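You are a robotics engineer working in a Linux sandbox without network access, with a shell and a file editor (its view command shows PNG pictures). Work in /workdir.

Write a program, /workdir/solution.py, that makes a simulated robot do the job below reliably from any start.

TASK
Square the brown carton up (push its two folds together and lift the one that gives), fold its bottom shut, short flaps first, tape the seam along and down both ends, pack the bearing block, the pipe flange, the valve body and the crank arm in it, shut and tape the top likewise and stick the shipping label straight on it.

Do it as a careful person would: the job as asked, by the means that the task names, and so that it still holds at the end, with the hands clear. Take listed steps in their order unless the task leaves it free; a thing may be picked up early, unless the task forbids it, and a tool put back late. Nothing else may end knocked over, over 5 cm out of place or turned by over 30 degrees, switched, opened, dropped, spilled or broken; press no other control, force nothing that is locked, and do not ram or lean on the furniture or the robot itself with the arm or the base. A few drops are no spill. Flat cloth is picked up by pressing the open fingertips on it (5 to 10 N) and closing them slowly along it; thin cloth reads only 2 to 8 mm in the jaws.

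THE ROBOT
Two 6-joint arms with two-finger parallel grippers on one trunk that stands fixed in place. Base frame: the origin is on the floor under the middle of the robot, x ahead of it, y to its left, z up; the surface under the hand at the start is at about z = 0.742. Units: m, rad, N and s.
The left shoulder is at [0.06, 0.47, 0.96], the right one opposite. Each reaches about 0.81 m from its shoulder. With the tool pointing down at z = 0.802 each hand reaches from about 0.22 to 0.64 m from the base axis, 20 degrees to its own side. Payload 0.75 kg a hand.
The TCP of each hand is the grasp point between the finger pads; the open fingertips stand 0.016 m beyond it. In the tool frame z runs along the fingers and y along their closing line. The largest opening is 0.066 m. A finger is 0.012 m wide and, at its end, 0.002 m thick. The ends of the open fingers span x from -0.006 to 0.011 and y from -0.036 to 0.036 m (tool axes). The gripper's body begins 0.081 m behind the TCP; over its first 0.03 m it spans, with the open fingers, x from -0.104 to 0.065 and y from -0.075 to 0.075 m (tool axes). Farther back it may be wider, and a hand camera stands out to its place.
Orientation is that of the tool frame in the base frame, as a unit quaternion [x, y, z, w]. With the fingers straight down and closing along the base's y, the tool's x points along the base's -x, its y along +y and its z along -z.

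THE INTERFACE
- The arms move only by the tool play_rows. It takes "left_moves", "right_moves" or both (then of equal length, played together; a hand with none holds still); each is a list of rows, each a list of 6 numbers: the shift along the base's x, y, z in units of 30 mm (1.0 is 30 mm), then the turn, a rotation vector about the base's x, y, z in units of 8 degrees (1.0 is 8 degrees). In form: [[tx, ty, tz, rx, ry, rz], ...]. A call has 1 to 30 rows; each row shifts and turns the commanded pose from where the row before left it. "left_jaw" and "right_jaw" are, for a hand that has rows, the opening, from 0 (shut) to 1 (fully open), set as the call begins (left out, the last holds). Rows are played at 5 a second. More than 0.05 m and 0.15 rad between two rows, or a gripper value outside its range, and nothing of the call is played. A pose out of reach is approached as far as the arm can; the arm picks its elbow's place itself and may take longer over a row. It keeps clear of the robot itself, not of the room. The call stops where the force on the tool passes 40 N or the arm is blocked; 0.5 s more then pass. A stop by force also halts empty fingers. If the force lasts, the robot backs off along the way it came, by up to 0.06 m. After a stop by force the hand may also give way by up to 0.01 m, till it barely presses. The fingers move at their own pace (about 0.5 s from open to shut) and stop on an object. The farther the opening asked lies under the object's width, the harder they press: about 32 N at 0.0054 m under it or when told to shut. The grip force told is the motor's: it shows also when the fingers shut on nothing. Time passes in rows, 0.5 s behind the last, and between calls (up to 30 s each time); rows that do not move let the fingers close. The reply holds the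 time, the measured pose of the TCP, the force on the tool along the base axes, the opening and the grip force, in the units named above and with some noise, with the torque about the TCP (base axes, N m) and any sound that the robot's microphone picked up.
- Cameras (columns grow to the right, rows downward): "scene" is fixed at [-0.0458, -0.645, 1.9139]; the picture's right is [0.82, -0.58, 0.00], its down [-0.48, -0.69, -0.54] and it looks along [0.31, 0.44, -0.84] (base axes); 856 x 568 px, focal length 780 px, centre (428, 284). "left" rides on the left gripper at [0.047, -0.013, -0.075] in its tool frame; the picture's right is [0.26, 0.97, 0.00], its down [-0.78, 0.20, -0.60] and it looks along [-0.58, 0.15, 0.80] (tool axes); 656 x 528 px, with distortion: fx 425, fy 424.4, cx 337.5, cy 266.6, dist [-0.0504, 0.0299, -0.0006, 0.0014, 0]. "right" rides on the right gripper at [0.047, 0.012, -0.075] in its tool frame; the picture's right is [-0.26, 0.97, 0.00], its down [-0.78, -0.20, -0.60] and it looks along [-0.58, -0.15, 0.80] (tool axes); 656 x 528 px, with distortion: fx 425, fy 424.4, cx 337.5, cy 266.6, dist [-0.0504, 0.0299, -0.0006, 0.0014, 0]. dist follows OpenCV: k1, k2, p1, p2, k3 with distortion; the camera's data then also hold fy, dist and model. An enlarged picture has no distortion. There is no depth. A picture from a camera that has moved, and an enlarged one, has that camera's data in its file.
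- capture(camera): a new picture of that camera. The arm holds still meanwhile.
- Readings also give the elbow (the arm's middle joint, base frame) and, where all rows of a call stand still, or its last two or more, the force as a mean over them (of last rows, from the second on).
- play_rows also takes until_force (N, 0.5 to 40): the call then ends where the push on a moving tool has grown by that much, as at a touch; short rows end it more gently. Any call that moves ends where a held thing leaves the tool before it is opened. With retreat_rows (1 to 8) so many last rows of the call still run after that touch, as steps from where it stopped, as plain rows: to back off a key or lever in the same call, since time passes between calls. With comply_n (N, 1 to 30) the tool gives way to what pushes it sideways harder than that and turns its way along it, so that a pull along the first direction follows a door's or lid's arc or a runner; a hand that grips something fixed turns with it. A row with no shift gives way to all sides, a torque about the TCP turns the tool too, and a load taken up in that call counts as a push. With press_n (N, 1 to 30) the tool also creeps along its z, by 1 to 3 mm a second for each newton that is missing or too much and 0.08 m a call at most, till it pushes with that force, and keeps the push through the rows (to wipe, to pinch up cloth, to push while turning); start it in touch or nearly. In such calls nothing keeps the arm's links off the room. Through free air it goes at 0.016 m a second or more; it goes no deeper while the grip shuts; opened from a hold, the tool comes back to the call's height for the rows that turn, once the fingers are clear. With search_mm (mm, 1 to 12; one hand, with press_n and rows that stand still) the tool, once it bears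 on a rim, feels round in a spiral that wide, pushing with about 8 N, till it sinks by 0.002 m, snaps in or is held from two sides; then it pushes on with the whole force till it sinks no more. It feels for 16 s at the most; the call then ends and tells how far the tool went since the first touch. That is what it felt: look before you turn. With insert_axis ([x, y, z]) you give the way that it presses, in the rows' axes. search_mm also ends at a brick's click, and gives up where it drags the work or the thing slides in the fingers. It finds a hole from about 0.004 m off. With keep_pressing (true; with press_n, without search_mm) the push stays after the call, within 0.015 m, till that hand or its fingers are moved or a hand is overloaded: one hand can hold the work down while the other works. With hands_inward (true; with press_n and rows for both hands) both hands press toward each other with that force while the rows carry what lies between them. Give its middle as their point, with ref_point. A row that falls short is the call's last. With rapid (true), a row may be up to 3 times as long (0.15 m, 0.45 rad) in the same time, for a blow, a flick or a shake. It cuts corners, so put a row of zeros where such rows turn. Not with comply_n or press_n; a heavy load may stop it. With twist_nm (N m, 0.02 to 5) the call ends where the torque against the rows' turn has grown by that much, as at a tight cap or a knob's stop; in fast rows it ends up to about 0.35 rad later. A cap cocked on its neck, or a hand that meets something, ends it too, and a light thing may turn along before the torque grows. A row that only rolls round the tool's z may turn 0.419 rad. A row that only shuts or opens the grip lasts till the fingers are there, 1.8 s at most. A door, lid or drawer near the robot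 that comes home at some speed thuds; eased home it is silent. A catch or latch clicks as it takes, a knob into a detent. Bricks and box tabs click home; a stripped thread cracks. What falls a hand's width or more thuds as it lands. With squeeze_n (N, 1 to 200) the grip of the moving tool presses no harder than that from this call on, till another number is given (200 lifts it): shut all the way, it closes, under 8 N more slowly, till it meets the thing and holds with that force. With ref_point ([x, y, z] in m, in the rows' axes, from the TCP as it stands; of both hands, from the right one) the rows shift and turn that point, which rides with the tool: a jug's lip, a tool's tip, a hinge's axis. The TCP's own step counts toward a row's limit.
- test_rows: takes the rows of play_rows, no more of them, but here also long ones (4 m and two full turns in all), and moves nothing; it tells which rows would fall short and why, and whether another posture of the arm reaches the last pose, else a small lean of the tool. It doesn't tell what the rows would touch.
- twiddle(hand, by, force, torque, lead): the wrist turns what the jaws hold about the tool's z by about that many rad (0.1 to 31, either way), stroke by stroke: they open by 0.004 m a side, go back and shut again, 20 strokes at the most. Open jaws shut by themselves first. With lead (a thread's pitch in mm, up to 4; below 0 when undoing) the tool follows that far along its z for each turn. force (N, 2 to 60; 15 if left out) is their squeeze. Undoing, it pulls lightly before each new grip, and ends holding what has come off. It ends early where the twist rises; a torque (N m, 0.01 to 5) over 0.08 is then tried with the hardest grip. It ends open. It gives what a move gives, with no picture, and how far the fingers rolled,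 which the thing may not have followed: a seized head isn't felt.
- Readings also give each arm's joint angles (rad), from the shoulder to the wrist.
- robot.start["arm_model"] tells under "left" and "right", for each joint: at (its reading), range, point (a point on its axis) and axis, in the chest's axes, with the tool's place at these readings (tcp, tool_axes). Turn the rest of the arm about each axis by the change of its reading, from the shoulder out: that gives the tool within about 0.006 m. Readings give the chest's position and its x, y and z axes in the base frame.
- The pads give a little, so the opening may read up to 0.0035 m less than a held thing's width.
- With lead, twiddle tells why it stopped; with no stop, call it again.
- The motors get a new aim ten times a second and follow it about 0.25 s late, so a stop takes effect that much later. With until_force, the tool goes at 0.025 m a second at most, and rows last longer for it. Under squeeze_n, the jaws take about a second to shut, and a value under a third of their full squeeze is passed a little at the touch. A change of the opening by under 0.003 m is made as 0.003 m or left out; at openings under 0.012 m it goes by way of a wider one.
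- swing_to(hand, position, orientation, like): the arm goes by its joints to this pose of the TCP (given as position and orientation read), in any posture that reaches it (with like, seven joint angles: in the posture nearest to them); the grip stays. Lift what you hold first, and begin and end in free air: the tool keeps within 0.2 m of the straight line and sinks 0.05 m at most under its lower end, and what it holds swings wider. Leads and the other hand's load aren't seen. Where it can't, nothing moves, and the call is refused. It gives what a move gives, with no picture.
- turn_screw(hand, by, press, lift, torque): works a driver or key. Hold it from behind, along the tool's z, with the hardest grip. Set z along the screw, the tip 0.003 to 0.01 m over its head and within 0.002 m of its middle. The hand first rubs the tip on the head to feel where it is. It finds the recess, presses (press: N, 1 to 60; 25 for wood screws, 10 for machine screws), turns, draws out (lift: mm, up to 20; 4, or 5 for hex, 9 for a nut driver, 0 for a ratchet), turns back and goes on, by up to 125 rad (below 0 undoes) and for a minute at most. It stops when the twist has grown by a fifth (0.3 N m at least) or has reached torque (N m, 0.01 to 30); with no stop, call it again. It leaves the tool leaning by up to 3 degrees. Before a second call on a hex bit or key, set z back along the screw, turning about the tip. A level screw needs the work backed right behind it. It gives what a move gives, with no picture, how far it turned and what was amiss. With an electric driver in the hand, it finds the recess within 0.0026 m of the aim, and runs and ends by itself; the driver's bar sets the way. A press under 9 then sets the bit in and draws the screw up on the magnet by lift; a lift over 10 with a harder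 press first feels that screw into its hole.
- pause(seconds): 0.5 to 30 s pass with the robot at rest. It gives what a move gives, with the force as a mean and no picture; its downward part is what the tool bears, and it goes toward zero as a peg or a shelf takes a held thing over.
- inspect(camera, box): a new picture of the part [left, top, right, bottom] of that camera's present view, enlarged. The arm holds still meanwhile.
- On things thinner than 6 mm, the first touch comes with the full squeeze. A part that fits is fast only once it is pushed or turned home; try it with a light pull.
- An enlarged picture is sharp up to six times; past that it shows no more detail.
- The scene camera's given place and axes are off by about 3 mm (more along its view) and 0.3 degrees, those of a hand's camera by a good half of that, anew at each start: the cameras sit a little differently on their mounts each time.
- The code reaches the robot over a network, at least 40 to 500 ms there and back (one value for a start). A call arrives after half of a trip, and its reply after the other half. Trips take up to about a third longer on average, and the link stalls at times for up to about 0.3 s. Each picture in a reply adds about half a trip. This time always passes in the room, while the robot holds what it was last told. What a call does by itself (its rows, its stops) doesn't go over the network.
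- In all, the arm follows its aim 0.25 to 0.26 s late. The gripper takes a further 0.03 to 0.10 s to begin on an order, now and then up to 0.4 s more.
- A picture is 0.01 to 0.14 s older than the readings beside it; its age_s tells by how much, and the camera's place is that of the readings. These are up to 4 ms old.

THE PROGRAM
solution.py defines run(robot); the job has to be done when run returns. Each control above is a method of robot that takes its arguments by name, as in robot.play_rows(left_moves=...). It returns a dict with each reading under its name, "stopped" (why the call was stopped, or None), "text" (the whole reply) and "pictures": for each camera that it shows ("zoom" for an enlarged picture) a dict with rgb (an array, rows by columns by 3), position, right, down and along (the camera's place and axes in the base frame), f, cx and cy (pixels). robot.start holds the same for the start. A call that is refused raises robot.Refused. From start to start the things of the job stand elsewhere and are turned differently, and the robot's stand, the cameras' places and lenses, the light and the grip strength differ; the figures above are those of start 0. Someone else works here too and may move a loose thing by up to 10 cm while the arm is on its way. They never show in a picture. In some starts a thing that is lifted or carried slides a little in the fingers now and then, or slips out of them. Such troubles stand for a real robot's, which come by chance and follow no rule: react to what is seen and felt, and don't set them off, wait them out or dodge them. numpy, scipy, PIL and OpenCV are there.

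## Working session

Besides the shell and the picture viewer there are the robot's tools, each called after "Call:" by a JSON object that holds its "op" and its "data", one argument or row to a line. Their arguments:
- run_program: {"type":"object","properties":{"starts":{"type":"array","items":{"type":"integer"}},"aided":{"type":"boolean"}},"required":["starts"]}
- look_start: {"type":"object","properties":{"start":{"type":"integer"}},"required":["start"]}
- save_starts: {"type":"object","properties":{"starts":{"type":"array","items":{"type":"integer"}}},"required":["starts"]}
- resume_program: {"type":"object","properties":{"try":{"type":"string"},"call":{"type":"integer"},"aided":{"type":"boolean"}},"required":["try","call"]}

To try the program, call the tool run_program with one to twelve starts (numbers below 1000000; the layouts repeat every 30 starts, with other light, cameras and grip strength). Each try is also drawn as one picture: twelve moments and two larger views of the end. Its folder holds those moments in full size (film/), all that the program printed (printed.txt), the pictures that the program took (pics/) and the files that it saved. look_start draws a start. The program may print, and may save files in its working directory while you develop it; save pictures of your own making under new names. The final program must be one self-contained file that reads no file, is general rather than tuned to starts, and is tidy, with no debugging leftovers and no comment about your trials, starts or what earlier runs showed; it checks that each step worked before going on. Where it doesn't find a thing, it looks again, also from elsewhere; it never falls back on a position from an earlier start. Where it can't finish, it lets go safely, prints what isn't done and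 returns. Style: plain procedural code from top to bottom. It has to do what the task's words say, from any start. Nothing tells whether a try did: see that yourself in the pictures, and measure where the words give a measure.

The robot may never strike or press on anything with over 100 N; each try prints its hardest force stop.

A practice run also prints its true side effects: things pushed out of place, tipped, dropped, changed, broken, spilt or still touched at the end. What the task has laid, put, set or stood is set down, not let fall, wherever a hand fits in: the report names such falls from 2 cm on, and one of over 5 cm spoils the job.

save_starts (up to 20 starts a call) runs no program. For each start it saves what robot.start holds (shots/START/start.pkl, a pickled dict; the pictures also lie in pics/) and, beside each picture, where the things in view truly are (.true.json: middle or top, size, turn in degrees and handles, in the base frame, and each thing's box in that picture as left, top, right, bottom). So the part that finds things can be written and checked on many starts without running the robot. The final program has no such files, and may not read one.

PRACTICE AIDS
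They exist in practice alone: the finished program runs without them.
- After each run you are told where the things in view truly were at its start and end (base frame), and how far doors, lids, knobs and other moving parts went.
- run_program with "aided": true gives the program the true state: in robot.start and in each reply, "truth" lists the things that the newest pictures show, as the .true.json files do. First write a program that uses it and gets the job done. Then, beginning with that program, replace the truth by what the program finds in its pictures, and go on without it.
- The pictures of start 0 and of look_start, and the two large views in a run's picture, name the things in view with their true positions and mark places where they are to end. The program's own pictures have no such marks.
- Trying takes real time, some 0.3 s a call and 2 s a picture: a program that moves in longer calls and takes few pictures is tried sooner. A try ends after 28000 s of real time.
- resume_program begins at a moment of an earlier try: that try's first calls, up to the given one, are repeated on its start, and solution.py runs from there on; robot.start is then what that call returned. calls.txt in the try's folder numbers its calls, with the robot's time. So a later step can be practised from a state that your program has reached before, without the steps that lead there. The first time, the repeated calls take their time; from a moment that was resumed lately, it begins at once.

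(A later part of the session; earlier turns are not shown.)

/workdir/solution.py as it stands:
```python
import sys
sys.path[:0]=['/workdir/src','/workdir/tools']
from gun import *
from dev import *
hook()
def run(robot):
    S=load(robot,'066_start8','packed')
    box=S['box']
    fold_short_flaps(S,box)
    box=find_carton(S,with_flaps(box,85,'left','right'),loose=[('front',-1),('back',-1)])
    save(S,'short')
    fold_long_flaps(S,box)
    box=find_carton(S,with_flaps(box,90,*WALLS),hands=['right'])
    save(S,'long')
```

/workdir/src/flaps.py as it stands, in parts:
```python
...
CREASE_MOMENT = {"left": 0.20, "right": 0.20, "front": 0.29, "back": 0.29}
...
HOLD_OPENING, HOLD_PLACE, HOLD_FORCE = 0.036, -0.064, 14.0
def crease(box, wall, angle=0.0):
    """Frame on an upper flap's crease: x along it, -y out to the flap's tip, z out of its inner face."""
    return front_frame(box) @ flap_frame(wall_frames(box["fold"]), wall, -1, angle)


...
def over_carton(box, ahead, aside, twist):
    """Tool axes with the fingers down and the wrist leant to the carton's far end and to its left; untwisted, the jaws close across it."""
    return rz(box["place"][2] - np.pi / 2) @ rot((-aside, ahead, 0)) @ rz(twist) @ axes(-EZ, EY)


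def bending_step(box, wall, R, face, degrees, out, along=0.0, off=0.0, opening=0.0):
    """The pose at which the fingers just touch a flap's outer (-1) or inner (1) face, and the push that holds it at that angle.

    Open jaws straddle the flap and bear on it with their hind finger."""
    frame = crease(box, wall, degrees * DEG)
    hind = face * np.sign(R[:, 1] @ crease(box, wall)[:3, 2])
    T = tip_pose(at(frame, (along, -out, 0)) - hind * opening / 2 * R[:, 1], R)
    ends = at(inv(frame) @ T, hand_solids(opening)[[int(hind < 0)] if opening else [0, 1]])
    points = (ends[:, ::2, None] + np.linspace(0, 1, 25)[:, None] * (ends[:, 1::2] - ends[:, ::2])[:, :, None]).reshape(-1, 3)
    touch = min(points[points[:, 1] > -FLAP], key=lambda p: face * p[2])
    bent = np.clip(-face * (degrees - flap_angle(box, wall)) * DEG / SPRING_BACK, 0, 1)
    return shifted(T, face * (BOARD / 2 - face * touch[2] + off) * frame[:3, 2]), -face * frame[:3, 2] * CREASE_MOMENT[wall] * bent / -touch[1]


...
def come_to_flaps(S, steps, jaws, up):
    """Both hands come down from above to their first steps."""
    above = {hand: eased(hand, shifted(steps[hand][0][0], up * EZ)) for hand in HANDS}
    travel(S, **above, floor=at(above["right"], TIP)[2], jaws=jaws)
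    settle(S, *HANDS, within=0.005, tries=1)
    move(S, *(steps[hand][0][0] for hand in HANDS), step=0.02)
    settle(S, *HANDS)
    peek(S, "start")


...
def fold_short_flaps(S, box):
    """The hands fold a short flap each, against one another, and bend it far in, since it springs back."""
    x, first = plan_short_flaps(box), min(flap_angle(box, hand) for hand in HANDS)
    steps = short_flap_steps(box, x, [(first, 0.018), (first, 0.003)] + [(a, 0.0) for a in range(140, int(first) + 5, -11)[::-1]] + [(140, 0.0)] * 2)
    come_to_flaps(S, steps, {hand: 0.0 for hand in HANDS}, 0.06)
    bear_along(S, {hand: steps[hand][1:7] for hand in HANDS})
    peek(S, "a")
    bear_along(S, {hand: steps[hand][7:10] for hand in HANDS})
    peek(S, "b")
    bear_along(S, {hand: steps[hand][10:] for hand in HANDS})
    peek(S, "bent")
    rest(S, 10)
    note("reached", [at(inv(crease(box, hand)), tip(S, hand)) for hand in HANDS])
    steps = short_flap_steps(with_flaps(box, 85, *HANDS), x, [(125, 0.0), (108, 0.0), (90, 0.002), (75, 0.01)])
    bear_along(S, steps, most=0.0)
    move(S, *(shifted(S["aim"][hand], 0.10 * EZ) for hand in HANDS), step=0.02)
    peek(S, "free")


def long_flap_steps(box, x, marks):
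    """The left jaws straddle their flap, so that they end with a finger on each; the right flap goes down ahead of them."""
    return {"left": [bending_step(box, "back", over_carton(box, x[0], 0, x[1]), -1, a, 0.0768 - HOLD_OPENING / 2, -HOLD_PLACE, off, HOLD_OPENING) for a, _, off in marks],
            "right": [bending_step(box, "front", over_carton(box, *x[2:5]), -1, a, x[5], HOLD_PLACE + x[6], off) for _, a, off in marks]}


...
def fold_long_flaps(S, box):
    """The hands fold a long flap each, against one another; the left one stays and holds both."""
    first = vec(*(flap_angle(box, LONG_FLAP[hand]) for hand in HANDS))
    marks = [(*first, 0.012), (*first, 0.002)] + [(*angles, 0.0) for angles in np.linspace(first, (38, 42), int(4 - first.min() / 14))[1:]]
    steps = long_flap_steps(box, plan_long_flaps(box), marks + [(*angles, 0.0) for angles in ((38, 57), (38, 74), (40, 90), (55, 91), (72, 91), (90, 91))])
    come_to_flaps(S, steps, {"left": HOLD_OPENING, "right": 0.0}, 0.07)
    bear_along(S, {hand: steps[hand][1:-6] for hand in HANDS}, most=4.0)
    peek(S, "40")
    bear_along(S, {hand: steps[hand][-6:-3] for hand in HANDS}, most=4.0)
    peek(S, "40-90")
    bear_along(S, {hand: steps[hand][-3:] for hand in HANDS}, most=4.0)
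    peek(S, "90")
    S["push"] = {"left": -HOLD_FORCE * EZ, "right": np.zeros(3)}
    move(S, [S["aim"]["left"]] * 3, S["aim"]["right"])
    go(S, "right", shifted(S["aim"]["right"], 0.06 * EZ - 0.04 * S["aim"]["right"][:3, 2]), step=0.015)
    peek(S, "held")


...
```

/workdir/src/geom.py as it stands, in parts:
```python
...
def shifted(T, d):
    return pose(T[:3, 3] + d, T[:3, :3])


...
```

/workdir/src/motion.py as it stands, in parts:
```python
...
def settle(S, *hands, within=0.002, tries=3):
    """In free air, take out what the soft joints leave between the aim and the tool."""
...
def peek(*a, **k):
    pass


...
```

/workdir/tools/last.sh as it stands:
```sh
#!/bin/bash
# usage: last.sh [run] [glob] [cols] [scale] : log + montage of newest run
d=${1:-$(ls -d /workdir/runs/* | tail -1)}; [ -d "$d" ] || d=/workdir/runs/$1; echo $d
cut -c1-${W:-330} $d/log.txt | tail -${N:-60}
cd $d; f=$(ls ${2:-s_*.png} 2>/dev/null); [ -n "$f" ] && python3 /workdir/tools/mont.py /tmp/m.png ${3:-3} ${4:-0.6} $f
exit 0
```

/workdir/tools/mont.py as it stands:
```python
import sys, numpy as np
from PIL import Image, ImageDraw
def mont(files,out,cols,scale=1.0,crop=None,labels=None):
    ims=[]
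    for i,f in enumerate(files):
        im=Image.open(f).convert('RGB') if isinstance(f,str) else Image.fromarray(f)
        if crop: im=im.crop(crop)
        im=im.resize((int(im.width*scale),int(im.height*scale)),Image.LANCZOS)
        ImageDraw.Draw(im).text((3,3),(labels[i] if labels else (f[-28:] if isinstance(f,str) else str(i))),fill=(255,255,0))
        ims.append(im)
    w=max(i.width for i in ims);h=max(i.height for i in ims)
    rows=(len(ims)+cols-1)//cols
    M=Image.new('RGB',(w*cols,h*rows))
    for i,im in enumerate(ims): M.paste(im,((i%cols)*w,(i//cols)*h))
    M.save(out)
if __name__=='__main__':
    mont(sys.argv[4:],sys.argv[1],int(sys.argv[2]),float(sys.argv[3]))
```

```bash
cd /workdir; N=100 W=200 tools/last.sh "" "s_*.png" 4 0.55
```

```text
/workdir/runs/068_start8
short plan 0.9466 [-24.0036, 0.2519, 243.2102, -0.6596, -3.0, 262.8446, 10.889, -18.3513, 75.3171, -0.2051, -6.1533, 88.0] [0.0204, 0.0361]
start carton [0.4, 0.057, 0.794] -18.0 90 ftf=-41.8 ktf=-45.3 kw=87.6 lbf=89.7 lw=92.4 rbf=89.7 rw=92.4
bear left 0 [0.0, 0.0, 0.0] [5.1009, 0.0719, 1.4967]
bear right 0 [0.0, 0.0, 0.0] [1.8065, -1.4565, 1.6961]
bear left 1 [1.3719, -0.6045, 0.1077] [3.0029, -0.0263, 1.343]
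bear right 1 [-0.2556, -0.023, 0.3352] [-2.2873, 4.6703, 0.1887]
bear left 2 [2.5812, -1.1501, -0.0974] [4.6836, 0.1027, 1.2376]
bear right 2 [-1.5278, 1.1498, -0.2325] [-0.1621, 3.461, 1.0171]
bear left 3 [3.8542, -1.7255, -0.7052] [4.6524, -0.4448, 0.8564]
bear right 3 [-1.9712, 2.0227, -0.9327] [-4.6321, 6.0486, -0.7076]
bear left 4 [4.9366, -2.3342, -1.6943] [1.8857, -0.4811, 2.0769]
bear right 4 [-2.6591, 2.8953, -2.1944] [-5.4894, 7.1212, -2.0967]
bear left 5 [5.2648, -2.4964, -2.4475] [1.1456, -0.9842, 2.9868]
bear right 5 [-3.0083, 3.8216, -3.961] [-0.4246, 3.4861, -1.9303]
a carton [0.409, 0.052, 0.794] -17.0 90 ftf=-41.8 ktf=-45.2 kw=87.6 lbf=89.7 ltf=56 lw=92.4 rbf=89.7 rtf=50.8 rw=92.4
bear left 0 [1.974, -0.9713, -4.3178] [1.3543, -1.3132, 1.9228]
bear right 0 [-2.0606, 1.0139, -4.5072] [4.1173, -0.7733, -2.6257]
bear left 1 [1.8231, -1.0731, -5.8406] [1.4203, -1.907, 3.4208]
bear right 1 [-0.5256, 0.9523, -5.5767] [5.092, -0.8728, 3.5782]
bear left 2 [0.98, -0.8955, -5.3497] [2.4925, -2.5896, 4.2286]
bear right 2 [0.8692, 0.6745, -5.9444] [3.8921, -0.3855, 2.5028]
b carton [0.409, 0.052, 0.794] -17.0 90 kbf=90 ktf=-45.2 kw=87.6 lbf=89.7 ltf=94.1 lw=92.4 rbf=89.7 rtf=91.6 rw=92.4
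bear left 0 [-0.5874, 0.289, -6.2284] [4.0228, -3.161, 6.0142]
bear right 0 [0.5504, -0.2708, -5.8358] [3.3491, 0.438, 2.3431]
bear left 1 [-1.0244, 0.1238, -4.7728] [4.6523, -2.7954, 4.2711]
bear right 1 [1.9961, -0.5246, -5.1992] [2.7994, 0.9197, 1.0566]
bear left 2 [-1.2487, -0.1623, -3.5188] [4.0961, -1.7183, 0.9717]
bear right 2 [3.389, -0.659, -4.6649] [1.3069, 1.8529, 3.1553]
bear left 3 [-1.4085, -0.4209, -2.817] [3.1322, 0.6363, 0.5607]
bear right 3 [4.3949, -0.8272, -3.4016] [-1.1542, 3.7923, 3.4625]
bear left 4 [-1.719, -0.1476, -1.8833] [2.9219, 1.1048, -0.5361]
bear right 4 [4.9675, -0.8263, -1.8635] [-3.0815, 4.5972, -0.8395]
bear left 5 [-1.3969, -0.1249, -2.0522] [3.1235, 1.0172, -0.2428]
bear right 5 [4.7946, -0.297, -2.1115] [-3.0793, 4.4973, -0.8369]
bear left 6 [-1.04, -0.1242, -2.1554] [2.3929, 1.4068, -0.1494]
bear right 6 [4.6097, 0.2186, -2.3545] [-3.4817, 4.2719, -0.8758]
bent carton [0.41, 0.05, 0.794] -17.0 90 kbf=90 ktf=-45.2 kw=87.6 lbf=89.7 ltf=145 lw=92.4 rbf=89.7 rtf=141 rw=92.4
reached [[0.0222, 0.0253, 0.0261], [-0.0216, 0.0237, 0.0214]]
bear left 0 [-2.1663, 1.066, -3.4481] [4.1877, -4.1995, 7.07]
bear right 0 [2.0993, -1.033, -3.3415] [-2.8931, 5.7554, 2.0027]
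bear left 1 [-0.689, 0.3391, -2.3635] [0.1549, -3.9146, 5.0736]
bear right 1 [0.6542, -0.3219, -2.244] [-1.0244, 6.0325, 2.0656]
bear left 2 [0.0, 0.0, -0.5535] [0.7355, -1.8353, 2.8868]
bear right 2 [-0.0, 0.0, -0.5156] [1.124, 1.9622, 0.499]
bear left 3 [0.0, -0.0, 0.0] [0.1951, -0.064, 1.753]
bear right 3 [0.0, 0.0, -0.0] [1.9261, 1.7968, -0.2624]
free carton [0.411, 0.05, 0.794] -17.0 90 ftf=-41.8 ktf=-45.2 kw=87.6 lbf=89.7 ltf=87.8 lw=92.4 rbf=89.7 rtf=85.3 rw=92.4
carton fit [0.3888, -0.0248] 72.8609 87.5103 [-44.9927, -42.2613] 0.9094
== saved short call 560 t 808.5
long plan 0.9357 [-45.0, 180.0, 21.1225, -41.3049, 11.6813] [0.0404, 0.0059]
start carton [0.414, 0.035, 0.794] -16.0 90 fbf=90 ftf=-61.1 kbf=90 ktf=-90.8 kw=87.6 lbf=89.7 ltf=87.7 lw=92.4 rtf=85.2
bear left 0 [0.0, 0.0, 0.0] [5.2402, 7.1132, -3.0368]
bear right 0 [0.0, 0.0, 0.0] [1.9093, 1.2428, 2.0608]
bear left 1 [0.2789, 0.0914, -0.2476] [4.2928, 4.3796, -0.4706]
bear right 1 [0.6363, 1.229, 0.9426] [2.6086, 1.7561, 5.0426]
bear left 2 [0.4663, -0.2986, -0.2873] [1.987, 2.8695, 0.4178]
bear right 2 [1.8955, 4.2738, 2.6975] [2.9548, -2.1426, 0.9882]
bear left 3 [0.2393, -0.7736, -0.476] [5.6629, 4.7753, 2.0544]
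bear right 3 [2.7087, 5.5842, 2.1676] [0.9038, -2.6402, 1.5356]
bear left 4 [0.1049, -2.2587, -0.9952] [9.1937, 9.0104, 1.9517]
bear right 4 [2.9673, 6.0259, 1.0648] [0.9274, -0.0798, 2.4111]
bear left 5 [0.6269, -1.1896, -1.6469] [2.0215, 3.0578, 3.4453]
bear right 5 [2.816, 5.2403, 0.1314] [-4.4814, 4.013, 2.6733]
bear left 6 [0.3993, -0.5005, -1.962] [-4.1931, -2.1488, 1.983]
bear right 6 [2.077, 4.8682, -0.602] [-6.5086, 8.0898, 4.229]
40 carton [0.411, 0.037, 0.794] -8.0 90 fbf=90 ftf=6.7 kbf=90 ktf=-57.3 kw=87.8 lbf=89.7 ltf=87.7 lw=92.2 rtf=85.3
bear left 0 [-1.2144, -3.9378, -3.2195] [9.0213, 7.8642, 6.9982]
bear right 0 [1.2164, 3.9446, -6.3564] [-8.0133, 14.6271, 16.4255]
bear left 1 [-0.745, -2.5884, -1.4149] [9.8384, 8.1281, 7.5447]
bear right 1 [0.2616, 4.3305, -3.9338] [-3.1096, 12.2285, 13.3872]
bear left 2 [-0.2971, -1.5334, -0.1954] [8.2998, 4.9301, 5.9548]
bear right 2 [-0.0431, 2.5635, -4.1881] [-2.4554, 12.4154, 11.2801]
40-90 carton [0.4, 0.066, 0.794] -4.0 90 fbf=90 ftf=46.6 kbf=90 ktf=-84.9 kw=88.8 lbf=89.7 ltf=99.4 lw=91.2 rtf=87.8
bear left 0 [-0.8696, -2.8199, -4.2145] [4.9383, 3.4211, 7.1662]
bear right 0 [-0.0373, -0.1209, -7.2469] [-2.8744, 11.57, 10.6943]
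bear left 1 [-0.2645, -0.7502, -3.0671] [2.407, 1.2754, 4.563]
bear right 1 [0.2853, 2.4337, -5.2044] [-3.1149, 11.3703, 10.6767]
bear left 2 [0.2857, 1.0656, -2.1193] [0.3888, -0.5038, -1.4764]
bear right 2 [0.3238, 2.963, -4.7251] [-3.3402, 10.9857, 10.785]
90 carton [0.401, 0.067, 0.794] -5.0 90 fbf=90 ftf=90.3 kbf=90 ktf=-85.2 kw=88.8 lbf=89.7 ltf=99.4 lw=91.2 rtf=90
held carton [0.401, 0.067, 0.794] -5.0 90 fbf=90 ftf=90.5 kbf=90 ktf=-49.5 kw=88.8 lbf=89.7 ltf=91.7 lw=91.2 rtf=92.5
carton fit [0.3978, -0.0128] 85.5397 88.7247 [] 0.8
== saved long call 590 t 843.1
```

View /tmp/m.png

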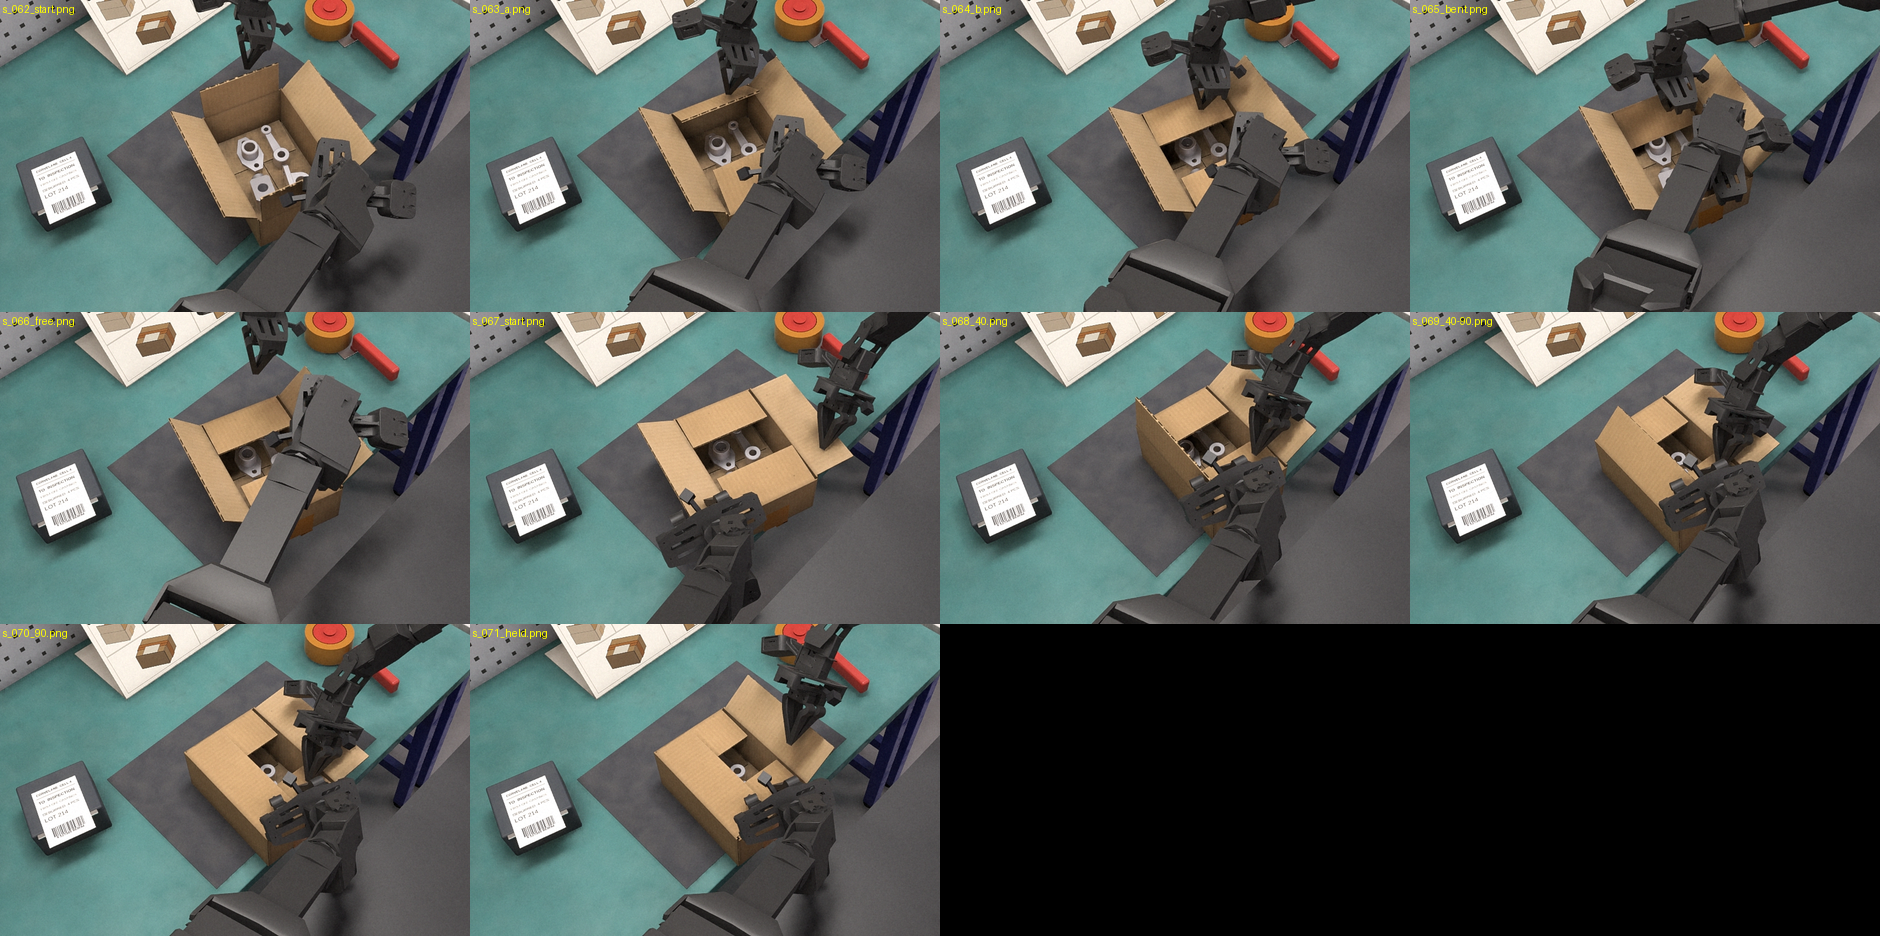

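```bash
cd /workdir; python3 - <<'E'
s=open('src/flaps.py').read()
s=s.replace('''    return shifted(T, face * (BOARD / 2 - face * touch[2] + off) * frame[:3, 2]), -face * frame[:3, 2] * CREASE_MOMENT[wall] * bent / -touch[1]''',
'''    away = (BOARD / 2 - face * touch[2]) * frame[:3, 2] + off * crease(box, wall, max(degrees, 0) * DEG)[:3, 2]
    return shifted(T, face * away), face * frame[:3, 2] * CREASE_MOMENT[wall] * bent / touch[1]''')
s=s.replace('''    return {"left": [bending_step(box, "back", over_carton(box, x[0], 0, x[1]), -1, a, 0.0768 - HOLD_OPENING / 2, -HOLD_PLACE, off, HOLD_OPENING) for a, _, off in marks],
            "right": [bending_step(box, "front", over_carton(box, *x[2:5]), -1, a, x[5], HOLD_PLACE + x[6], off) for _, a, off in marks]}''',
'''    return {"left": [bending_step(box, "back", over_carton(box, x[0], 0, x[1]), -1, a, FLAP - HOLD_OPENING / 2 - min(a, 0) / 5000, -HOLD_PLACE, off, HOLD_OPENING)
                     for a, _, off in marks],
            "right": [bending_step(box, "front", over_carton(box, *x[2:5]), -1, a, x[5] - min(a, 0) / 3000, HOLD_PLACE + x[6], off * (1.3 - min(a, 0) / 30))
                      for _, a, off in marks]}''')
s=s.replace("marks = [(*first, 0.012), (*first, 0.002)]","marks = [(*first, 0.011), (*first, 0.001)]")
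s=s.replace('''    settle(S, *HANDS, within=0.005, tries=1)
''','''    settle(S, *HANDS, within=0.005, tries=1)
    peek(S, "above")
''')
s=s.replace("{hand: 0.0 for hand in HANDS}, 0.06)","{hand: 0.0 for hand in HANDS}, 0.085)").replace('"right": 0.0}, 0.07)','"right": 0.0}, 0.08)')
open('src/flaps.py','w').write(s)
E
sed -i 's/^    box=S\[.box.\]$/    box=S["box"];snap(S,"0")/' solution.py
```

```text
(no output)
```

Call:
{"op": "resume_program", "data": {
  "try": "066_start8",
  "call": 525,
  "aided": true
}}

```text
start 8: the program ran to its end; ended at 846 s after 69 calls; force stops 0; side effects: ct box back top is still touched; ct box front top is still touched; picture: runs/069_start8/film.png
truly, at the start (base frame, m): brown carton middle [0.447, 0.015, 0.744], turned -75.0 degrees; bearing block middle [0.4, 0.297, 0.754], turned 110.0 degrees; brown carton inside top [0.404, 0.003, 0.82], turned -75.0 degrees; pipe flange middle [0.323, -0.298, 0.757], turned 79.0 degrees; valve body middle [0.474, 0.313, 0.757], turned -98.0 degrees; crank arm middle [0.445, -0.506, 0.752], turned -4.0 degrees; shipping label middle [0.586, 0.265, 0.815], turned -107.0 degrees; brown carton back bottom flap middle [0.4, -0.153, 0.753], turned to 0.0 degrees (shut 90.0, open 0.0); brown carton front bottom flap middle [0.361, -0.008, 0.744], turned to 0.0 degrees (shut 90.0, open 0.0); brown carton left wall middle [0.438, 0.049, 0.75], turned to 2.0 degrees (shut 90.0, open 0.0); brown carton left bottom flap middle [0.356, 0.027, 0.75], turned to 0.0 degrees (shut 90.0, open 0.0); brown carton back wall middle [0.485, -0.13, 0.753], turned to 178.0 degrees (shut 90.0, open 0.0); brown carton left top flap middle [0.52, 0.07, 0.75], turned to 0.0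 degrees (shut 90.0, open 0.0); label feeder middle [0.611, 0.258, 0.777], turned -107.0 degrees; brown carton front top flap middle [0.533, 0.037, 0.744], turned to 0.0 degrees (shut 90.0, open 0.0); brown carton back top flap middle [0.571, -0.107, 0.753], turned to 0.0 degrees (shut 90.0, open 0.0)
truly, at the end (base frame, m): brown carton middle [0.406, 0.04, 0.794], turned -19.0 degrees; pipe flange middle [0.44, -0.039, 0.765], turned 161.0 degrees; valve body middle [0.362, 0.008, 0.765], turned -26.0 degrees; crank arm middle [0.419, -0.081, 0.761], turned -19.0 degrees; shipping label middle [0.586, 0.265, 0.815], turned -107.0 degrees; brown carton left top flap middle [0.31, -0.009, 0.841], turned to 90.2 degrees (shut 90.0, open 0.0); brown carton left wall middle [0.274, 0.004, 0.794], turned to 91.3 degrees (shut 90.0, open 0.0); brown carton front top flap middle [0.394, 0.004, 0.845], turned to 90.3 degrees (shut 90.0, open 0.0); brown carton back top flap middle [0.366, -0.068, 0.845], turned to 90.3 degrees (shut 90.0, open 0.0); brown carton left bottom flap middle [0.31, -0.009, 0.747], turned to 89.7 degrees (shut 90.0, open 0.0); brown carton back wall middle [0.353, -0.104, 0.794], turned to 88.7 degrees (shut 90.0, open 0.0); brown carton front bottom flap middle [0.394, 0.004, 0.744], turned to 90.0 degrees (shut 90.0, open 0.0); brown carton back bottom flap middle [0.366, -0.068, 0.744], turned to 90.0 degrees (shut 90.0, open 0.0); brown carton right top flap middle [0.45, -0.055, 0.841], turned to 90.2 degrees (shut 90.0, open 0.0); brown carton right bottom flap middle [0.45, -0.055, 0.747], turned to 89.7 degrees (shut 90.0, open 0.0); brown carton right wall middle [0.486, -0.068, 0.794], turned to 91.3 degrees (shut 90.0, open 0.0)
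truly, parts that move: brown carton back bottom flap turns from 90 (shut) to 0 (open) degrees: 0 at the start, 0 to 90 on the way, 90 at the end; brown carton front bottom flap turns from 90 (shut) to 0 (open) degrees: 0 at the start, 0 to 90 on the way, 90 at the end; brown carton left wall turns from 90 (shut) to 0 (open) degrees: 2 at the start, 2 to 92.4 on the way, 91.3 at the end; brown carton left bottom flap turns from 90 (shut) to 0 (open) degrees: 0 at the start, 0 to 89.7 on the way, 89.7 at the end; brown carton back wall turns from 90 (shut) to 0 (open) degrees: 178 at the start, 87.6 to 178 on the way, 88.7 at the end; brown carton left top flap turns from 90 (shut) to 0 (open) degrees: 0 at the start, -0.3 to 145.9 on the way, 90.2 at the end; brown carton front top flap turns from 90 (shut) to 0 (open) degrees: 0 at the start, -41.8 to 90.3 on the way, 90.3 at the end; brown carton back top flap turns from 90 (shut) to 0 (open) degrees: 0 at the start, -45.3 to 90.4 on the way, 90.3 at the end
```

```bash
cd /workdir; N=200 W=200 tools/last.sh "" "s_*.png" 4 0.5 > /tmp/o; sed -n '1,/saved short/p' /tmp/o | grep -v ^bear; sed -n '/saved short/,$p' /tmp/o
```

```text
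/workdir/runs/069_start8
0 carton [0.4, 0.057, 0.794] -18.0 90 fbf=90 ftf=-41.8 kbf=90 ktf=-45.3 kw=87.6 lbf=89.7 lw=92.4
short plan 0.9466 [-24.0036, 0.2519, 243.2102, -0.6596, -3.0, 262.8446, 10.889, -18.3513, 75.3171, -0.2051, -6.1533, 88.0] [0.0204, 0.0361]
above carton [0.4, 0.057, 0.794] -18.0 90 ftf=-41.8 ktf=-45.3 kw=87.6 lbf=89.7 lw=92.4 rbf=89.7 rw=92.4
start carton [0.4, 0.057, 0.794] -18.0 90 ftf=-41.8 ktf=-45.3 kw=87.6 lbf=89.7 lw=92.4 rbf=89.7 rw=92.4
a carton [0.41, 0.052, 0.794] -18.0 90 ftf=-41.8 ktf=-45.2 kw=87.6 lbf=89.7 ltf=53.8 lw=92.4 rbf=89.7 rtf=52.3 rw=92.4
b carton [0.411, 0.05, 0.794] -17.0 90 kbf=90 ktf=-45.2 kw=87.6 lbf=89.7 ltf=89.4 lw=92.4 rbf=89.7 rtf=91 rw=92.4
bent carton [0.411, 0.049, 0.794] -17.0 90 kbf=90 ktf=-45.2 kw=87.6 lbf=89.7 ltf=145.9 lw=92.4 rbf=89.7 rtf=141 rw=92.4
reached [[0.0215, 0.0251, 0.0261], [-0.022, 0.0235, 0.0202]]
free carton [0.411, 0.049, 0.794] -17.0 90 ftf=-41.8 ktf=-45.2 kw=87.6 lbf=89.7 ltf=88.4 lw=92.4 rbf=89.7 rtf=85.3 rw=92.4
carton fit [0.3892, -0.0263] 72.804 87.567 [-44.7315, -42.241] 0.9071
== saved short call 565 t 811.5
== saved short call 565 t 811.5
long plan 0.9572 [-45.0, 180.0, 16.4336, -43.4528, 13.58] [0.0407, 0.006]
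above carton [0.411, 0.049, 0.794] -17.0 90 fbf=90 ftf=-41.8 kbf=90 ktf=-45.2 kw=87.6 lbf=89.7 ltf=88.4 lw=92.4 rtf=85.3
start carton [0.411, 0.049, 0.794] -17.0 90 fbf=90 ftf=-41.8 kbf=90 ktf=-45.2 kw=87.6 lbf=89.7 ltf=88.4 lw=92.4 rtf=85.3
bear left 0 [0.0, 0.0, 0.0] [-1.1645, -2.5866, 0.0178]
bear right 0 [0.0, 0.0, 0.0] [1.8297, -0.5116, 2.2545]
bear left 1 [-0.1722, -1.1979, 0.371] [0.3019, -0.9552, -0.5835]
bear right 1 [0.469, 0.6521, 1.1162] [-0.2483, -0.1158, 1.6055]
bear left 2 [-0.2237, -2.3932, 0.2104] [0.9752, 1.1138, -1.1076]
bear right 2 [1.0306, 2.5969, 1.9588] [-0.96, -0.4981, 0.6858]
bear left 3 [-0.3899, -3.2008, -0.4202] [1.9693, 2.047, -1.0099]
bear right 3 [1.4357, 4.3361, 1.4834] [-0.6423, -2.1583, -0.4695]
bear left 4 [-0.8525, -5.077, -1.7093] [3.7802, 4.5447, 0.6679]
bear right 4 [1.5447, 4.9409, -0.1041] [2.4187, -2.2063, 3.1956]
bear left 5 [-0.6607, -4.2357, -2.6602] [4.9013, 5.036, 2.5097]
bear right 5 [1.4057, 3.5979, -0.6971] [0.5159, -0.4093, 3.9051]
bear left 6 [-0.2349, -2.6927, -2.9552] [3.9389, 1.9634, 2.2291]
bear right 6 [1.0315, 2.3873, -1.0955] [0.809, 0.8391, 4.2461]
40 carton [0.409, 0.05, 0.794] -17.0 90 fbf=90 ftf=42 kbf=90 ktf=47.6 kw=88.7 lbf=89.7 ltf=88.3 lw=91.3 rtf=87.7
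bear left 0 [-1.2271, -3.9651, -3.2429] [3.8539, 2.7304, 2.8881]
bear right 0 [1.2014, 3.8819, -6.2573] [0.9513, 1.0106, 7.8892]
bear left 1 [-0.9571, -3.5263, -2.5322] [3.9535, 2.8366, 2.9818]
bear right 1 [0.5762, 1.7895, -5.0861] [1.408, 3.5007, 7.7248]
bear left 2 [-0.6455, -2.9519, -1.9266] [3.4293, 1.3978, 1.9848]
bear right 2 [0.3004, 0.5725, -3.5451] [-0.8535, 0.0633, 0.5471]
40-90 carton [0.409, 0.05, 0.794] -17.0 90 fbf=90 ftf=43.3 kbf=90 ktf=90.3 kw=88.7 lbf=89.7 ltf=90 lw=91.3 rtf=90
bear left 0 [-0.8787, -2.8392, -4.2446] [3.7083, 1.1188, 4.1388]
bear right 0 [-0.0371, -0.1199, -7.1919] [-1.223, -0.5804, 0.6911]
bear left 1 [-0.1039, -1.3522, -3.9086] [0.1651, -1.0208, 3.0727]
bear right 1 [-0.3034, -0.4831, -6.9264] [-1.2423, -0.6031, 0.6518]
bear left 2 [0.3725, 0.0914, -3.3694] [-1.1348, -3.4155, -1.9607]
bear right 2 [-0.5736, -0.8525, -6.6685] [-1.3483, -0.6079, 0.7452]
90 carton [0.409, 0.05, 0.794] -17.0 90 fbf=90 ftf=89.9 kbf=90 ktf=90.3 kw=88.7 lbf=89.7 ltf=90 lw=91.3 rtf=90
held carton [0.406, 0.04, 0.794] -19.0 90 fbf=90 ftf=90.3 kbf=90 ktf=90.3 kw=88.7 lbf=89.7 ltf=90.2 lw=91.3 rtf=90.2
carton fit [0.384, -0.0353] 71.4464 88.249 [] 0.9884
== saved long call 594 t 846.0
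```

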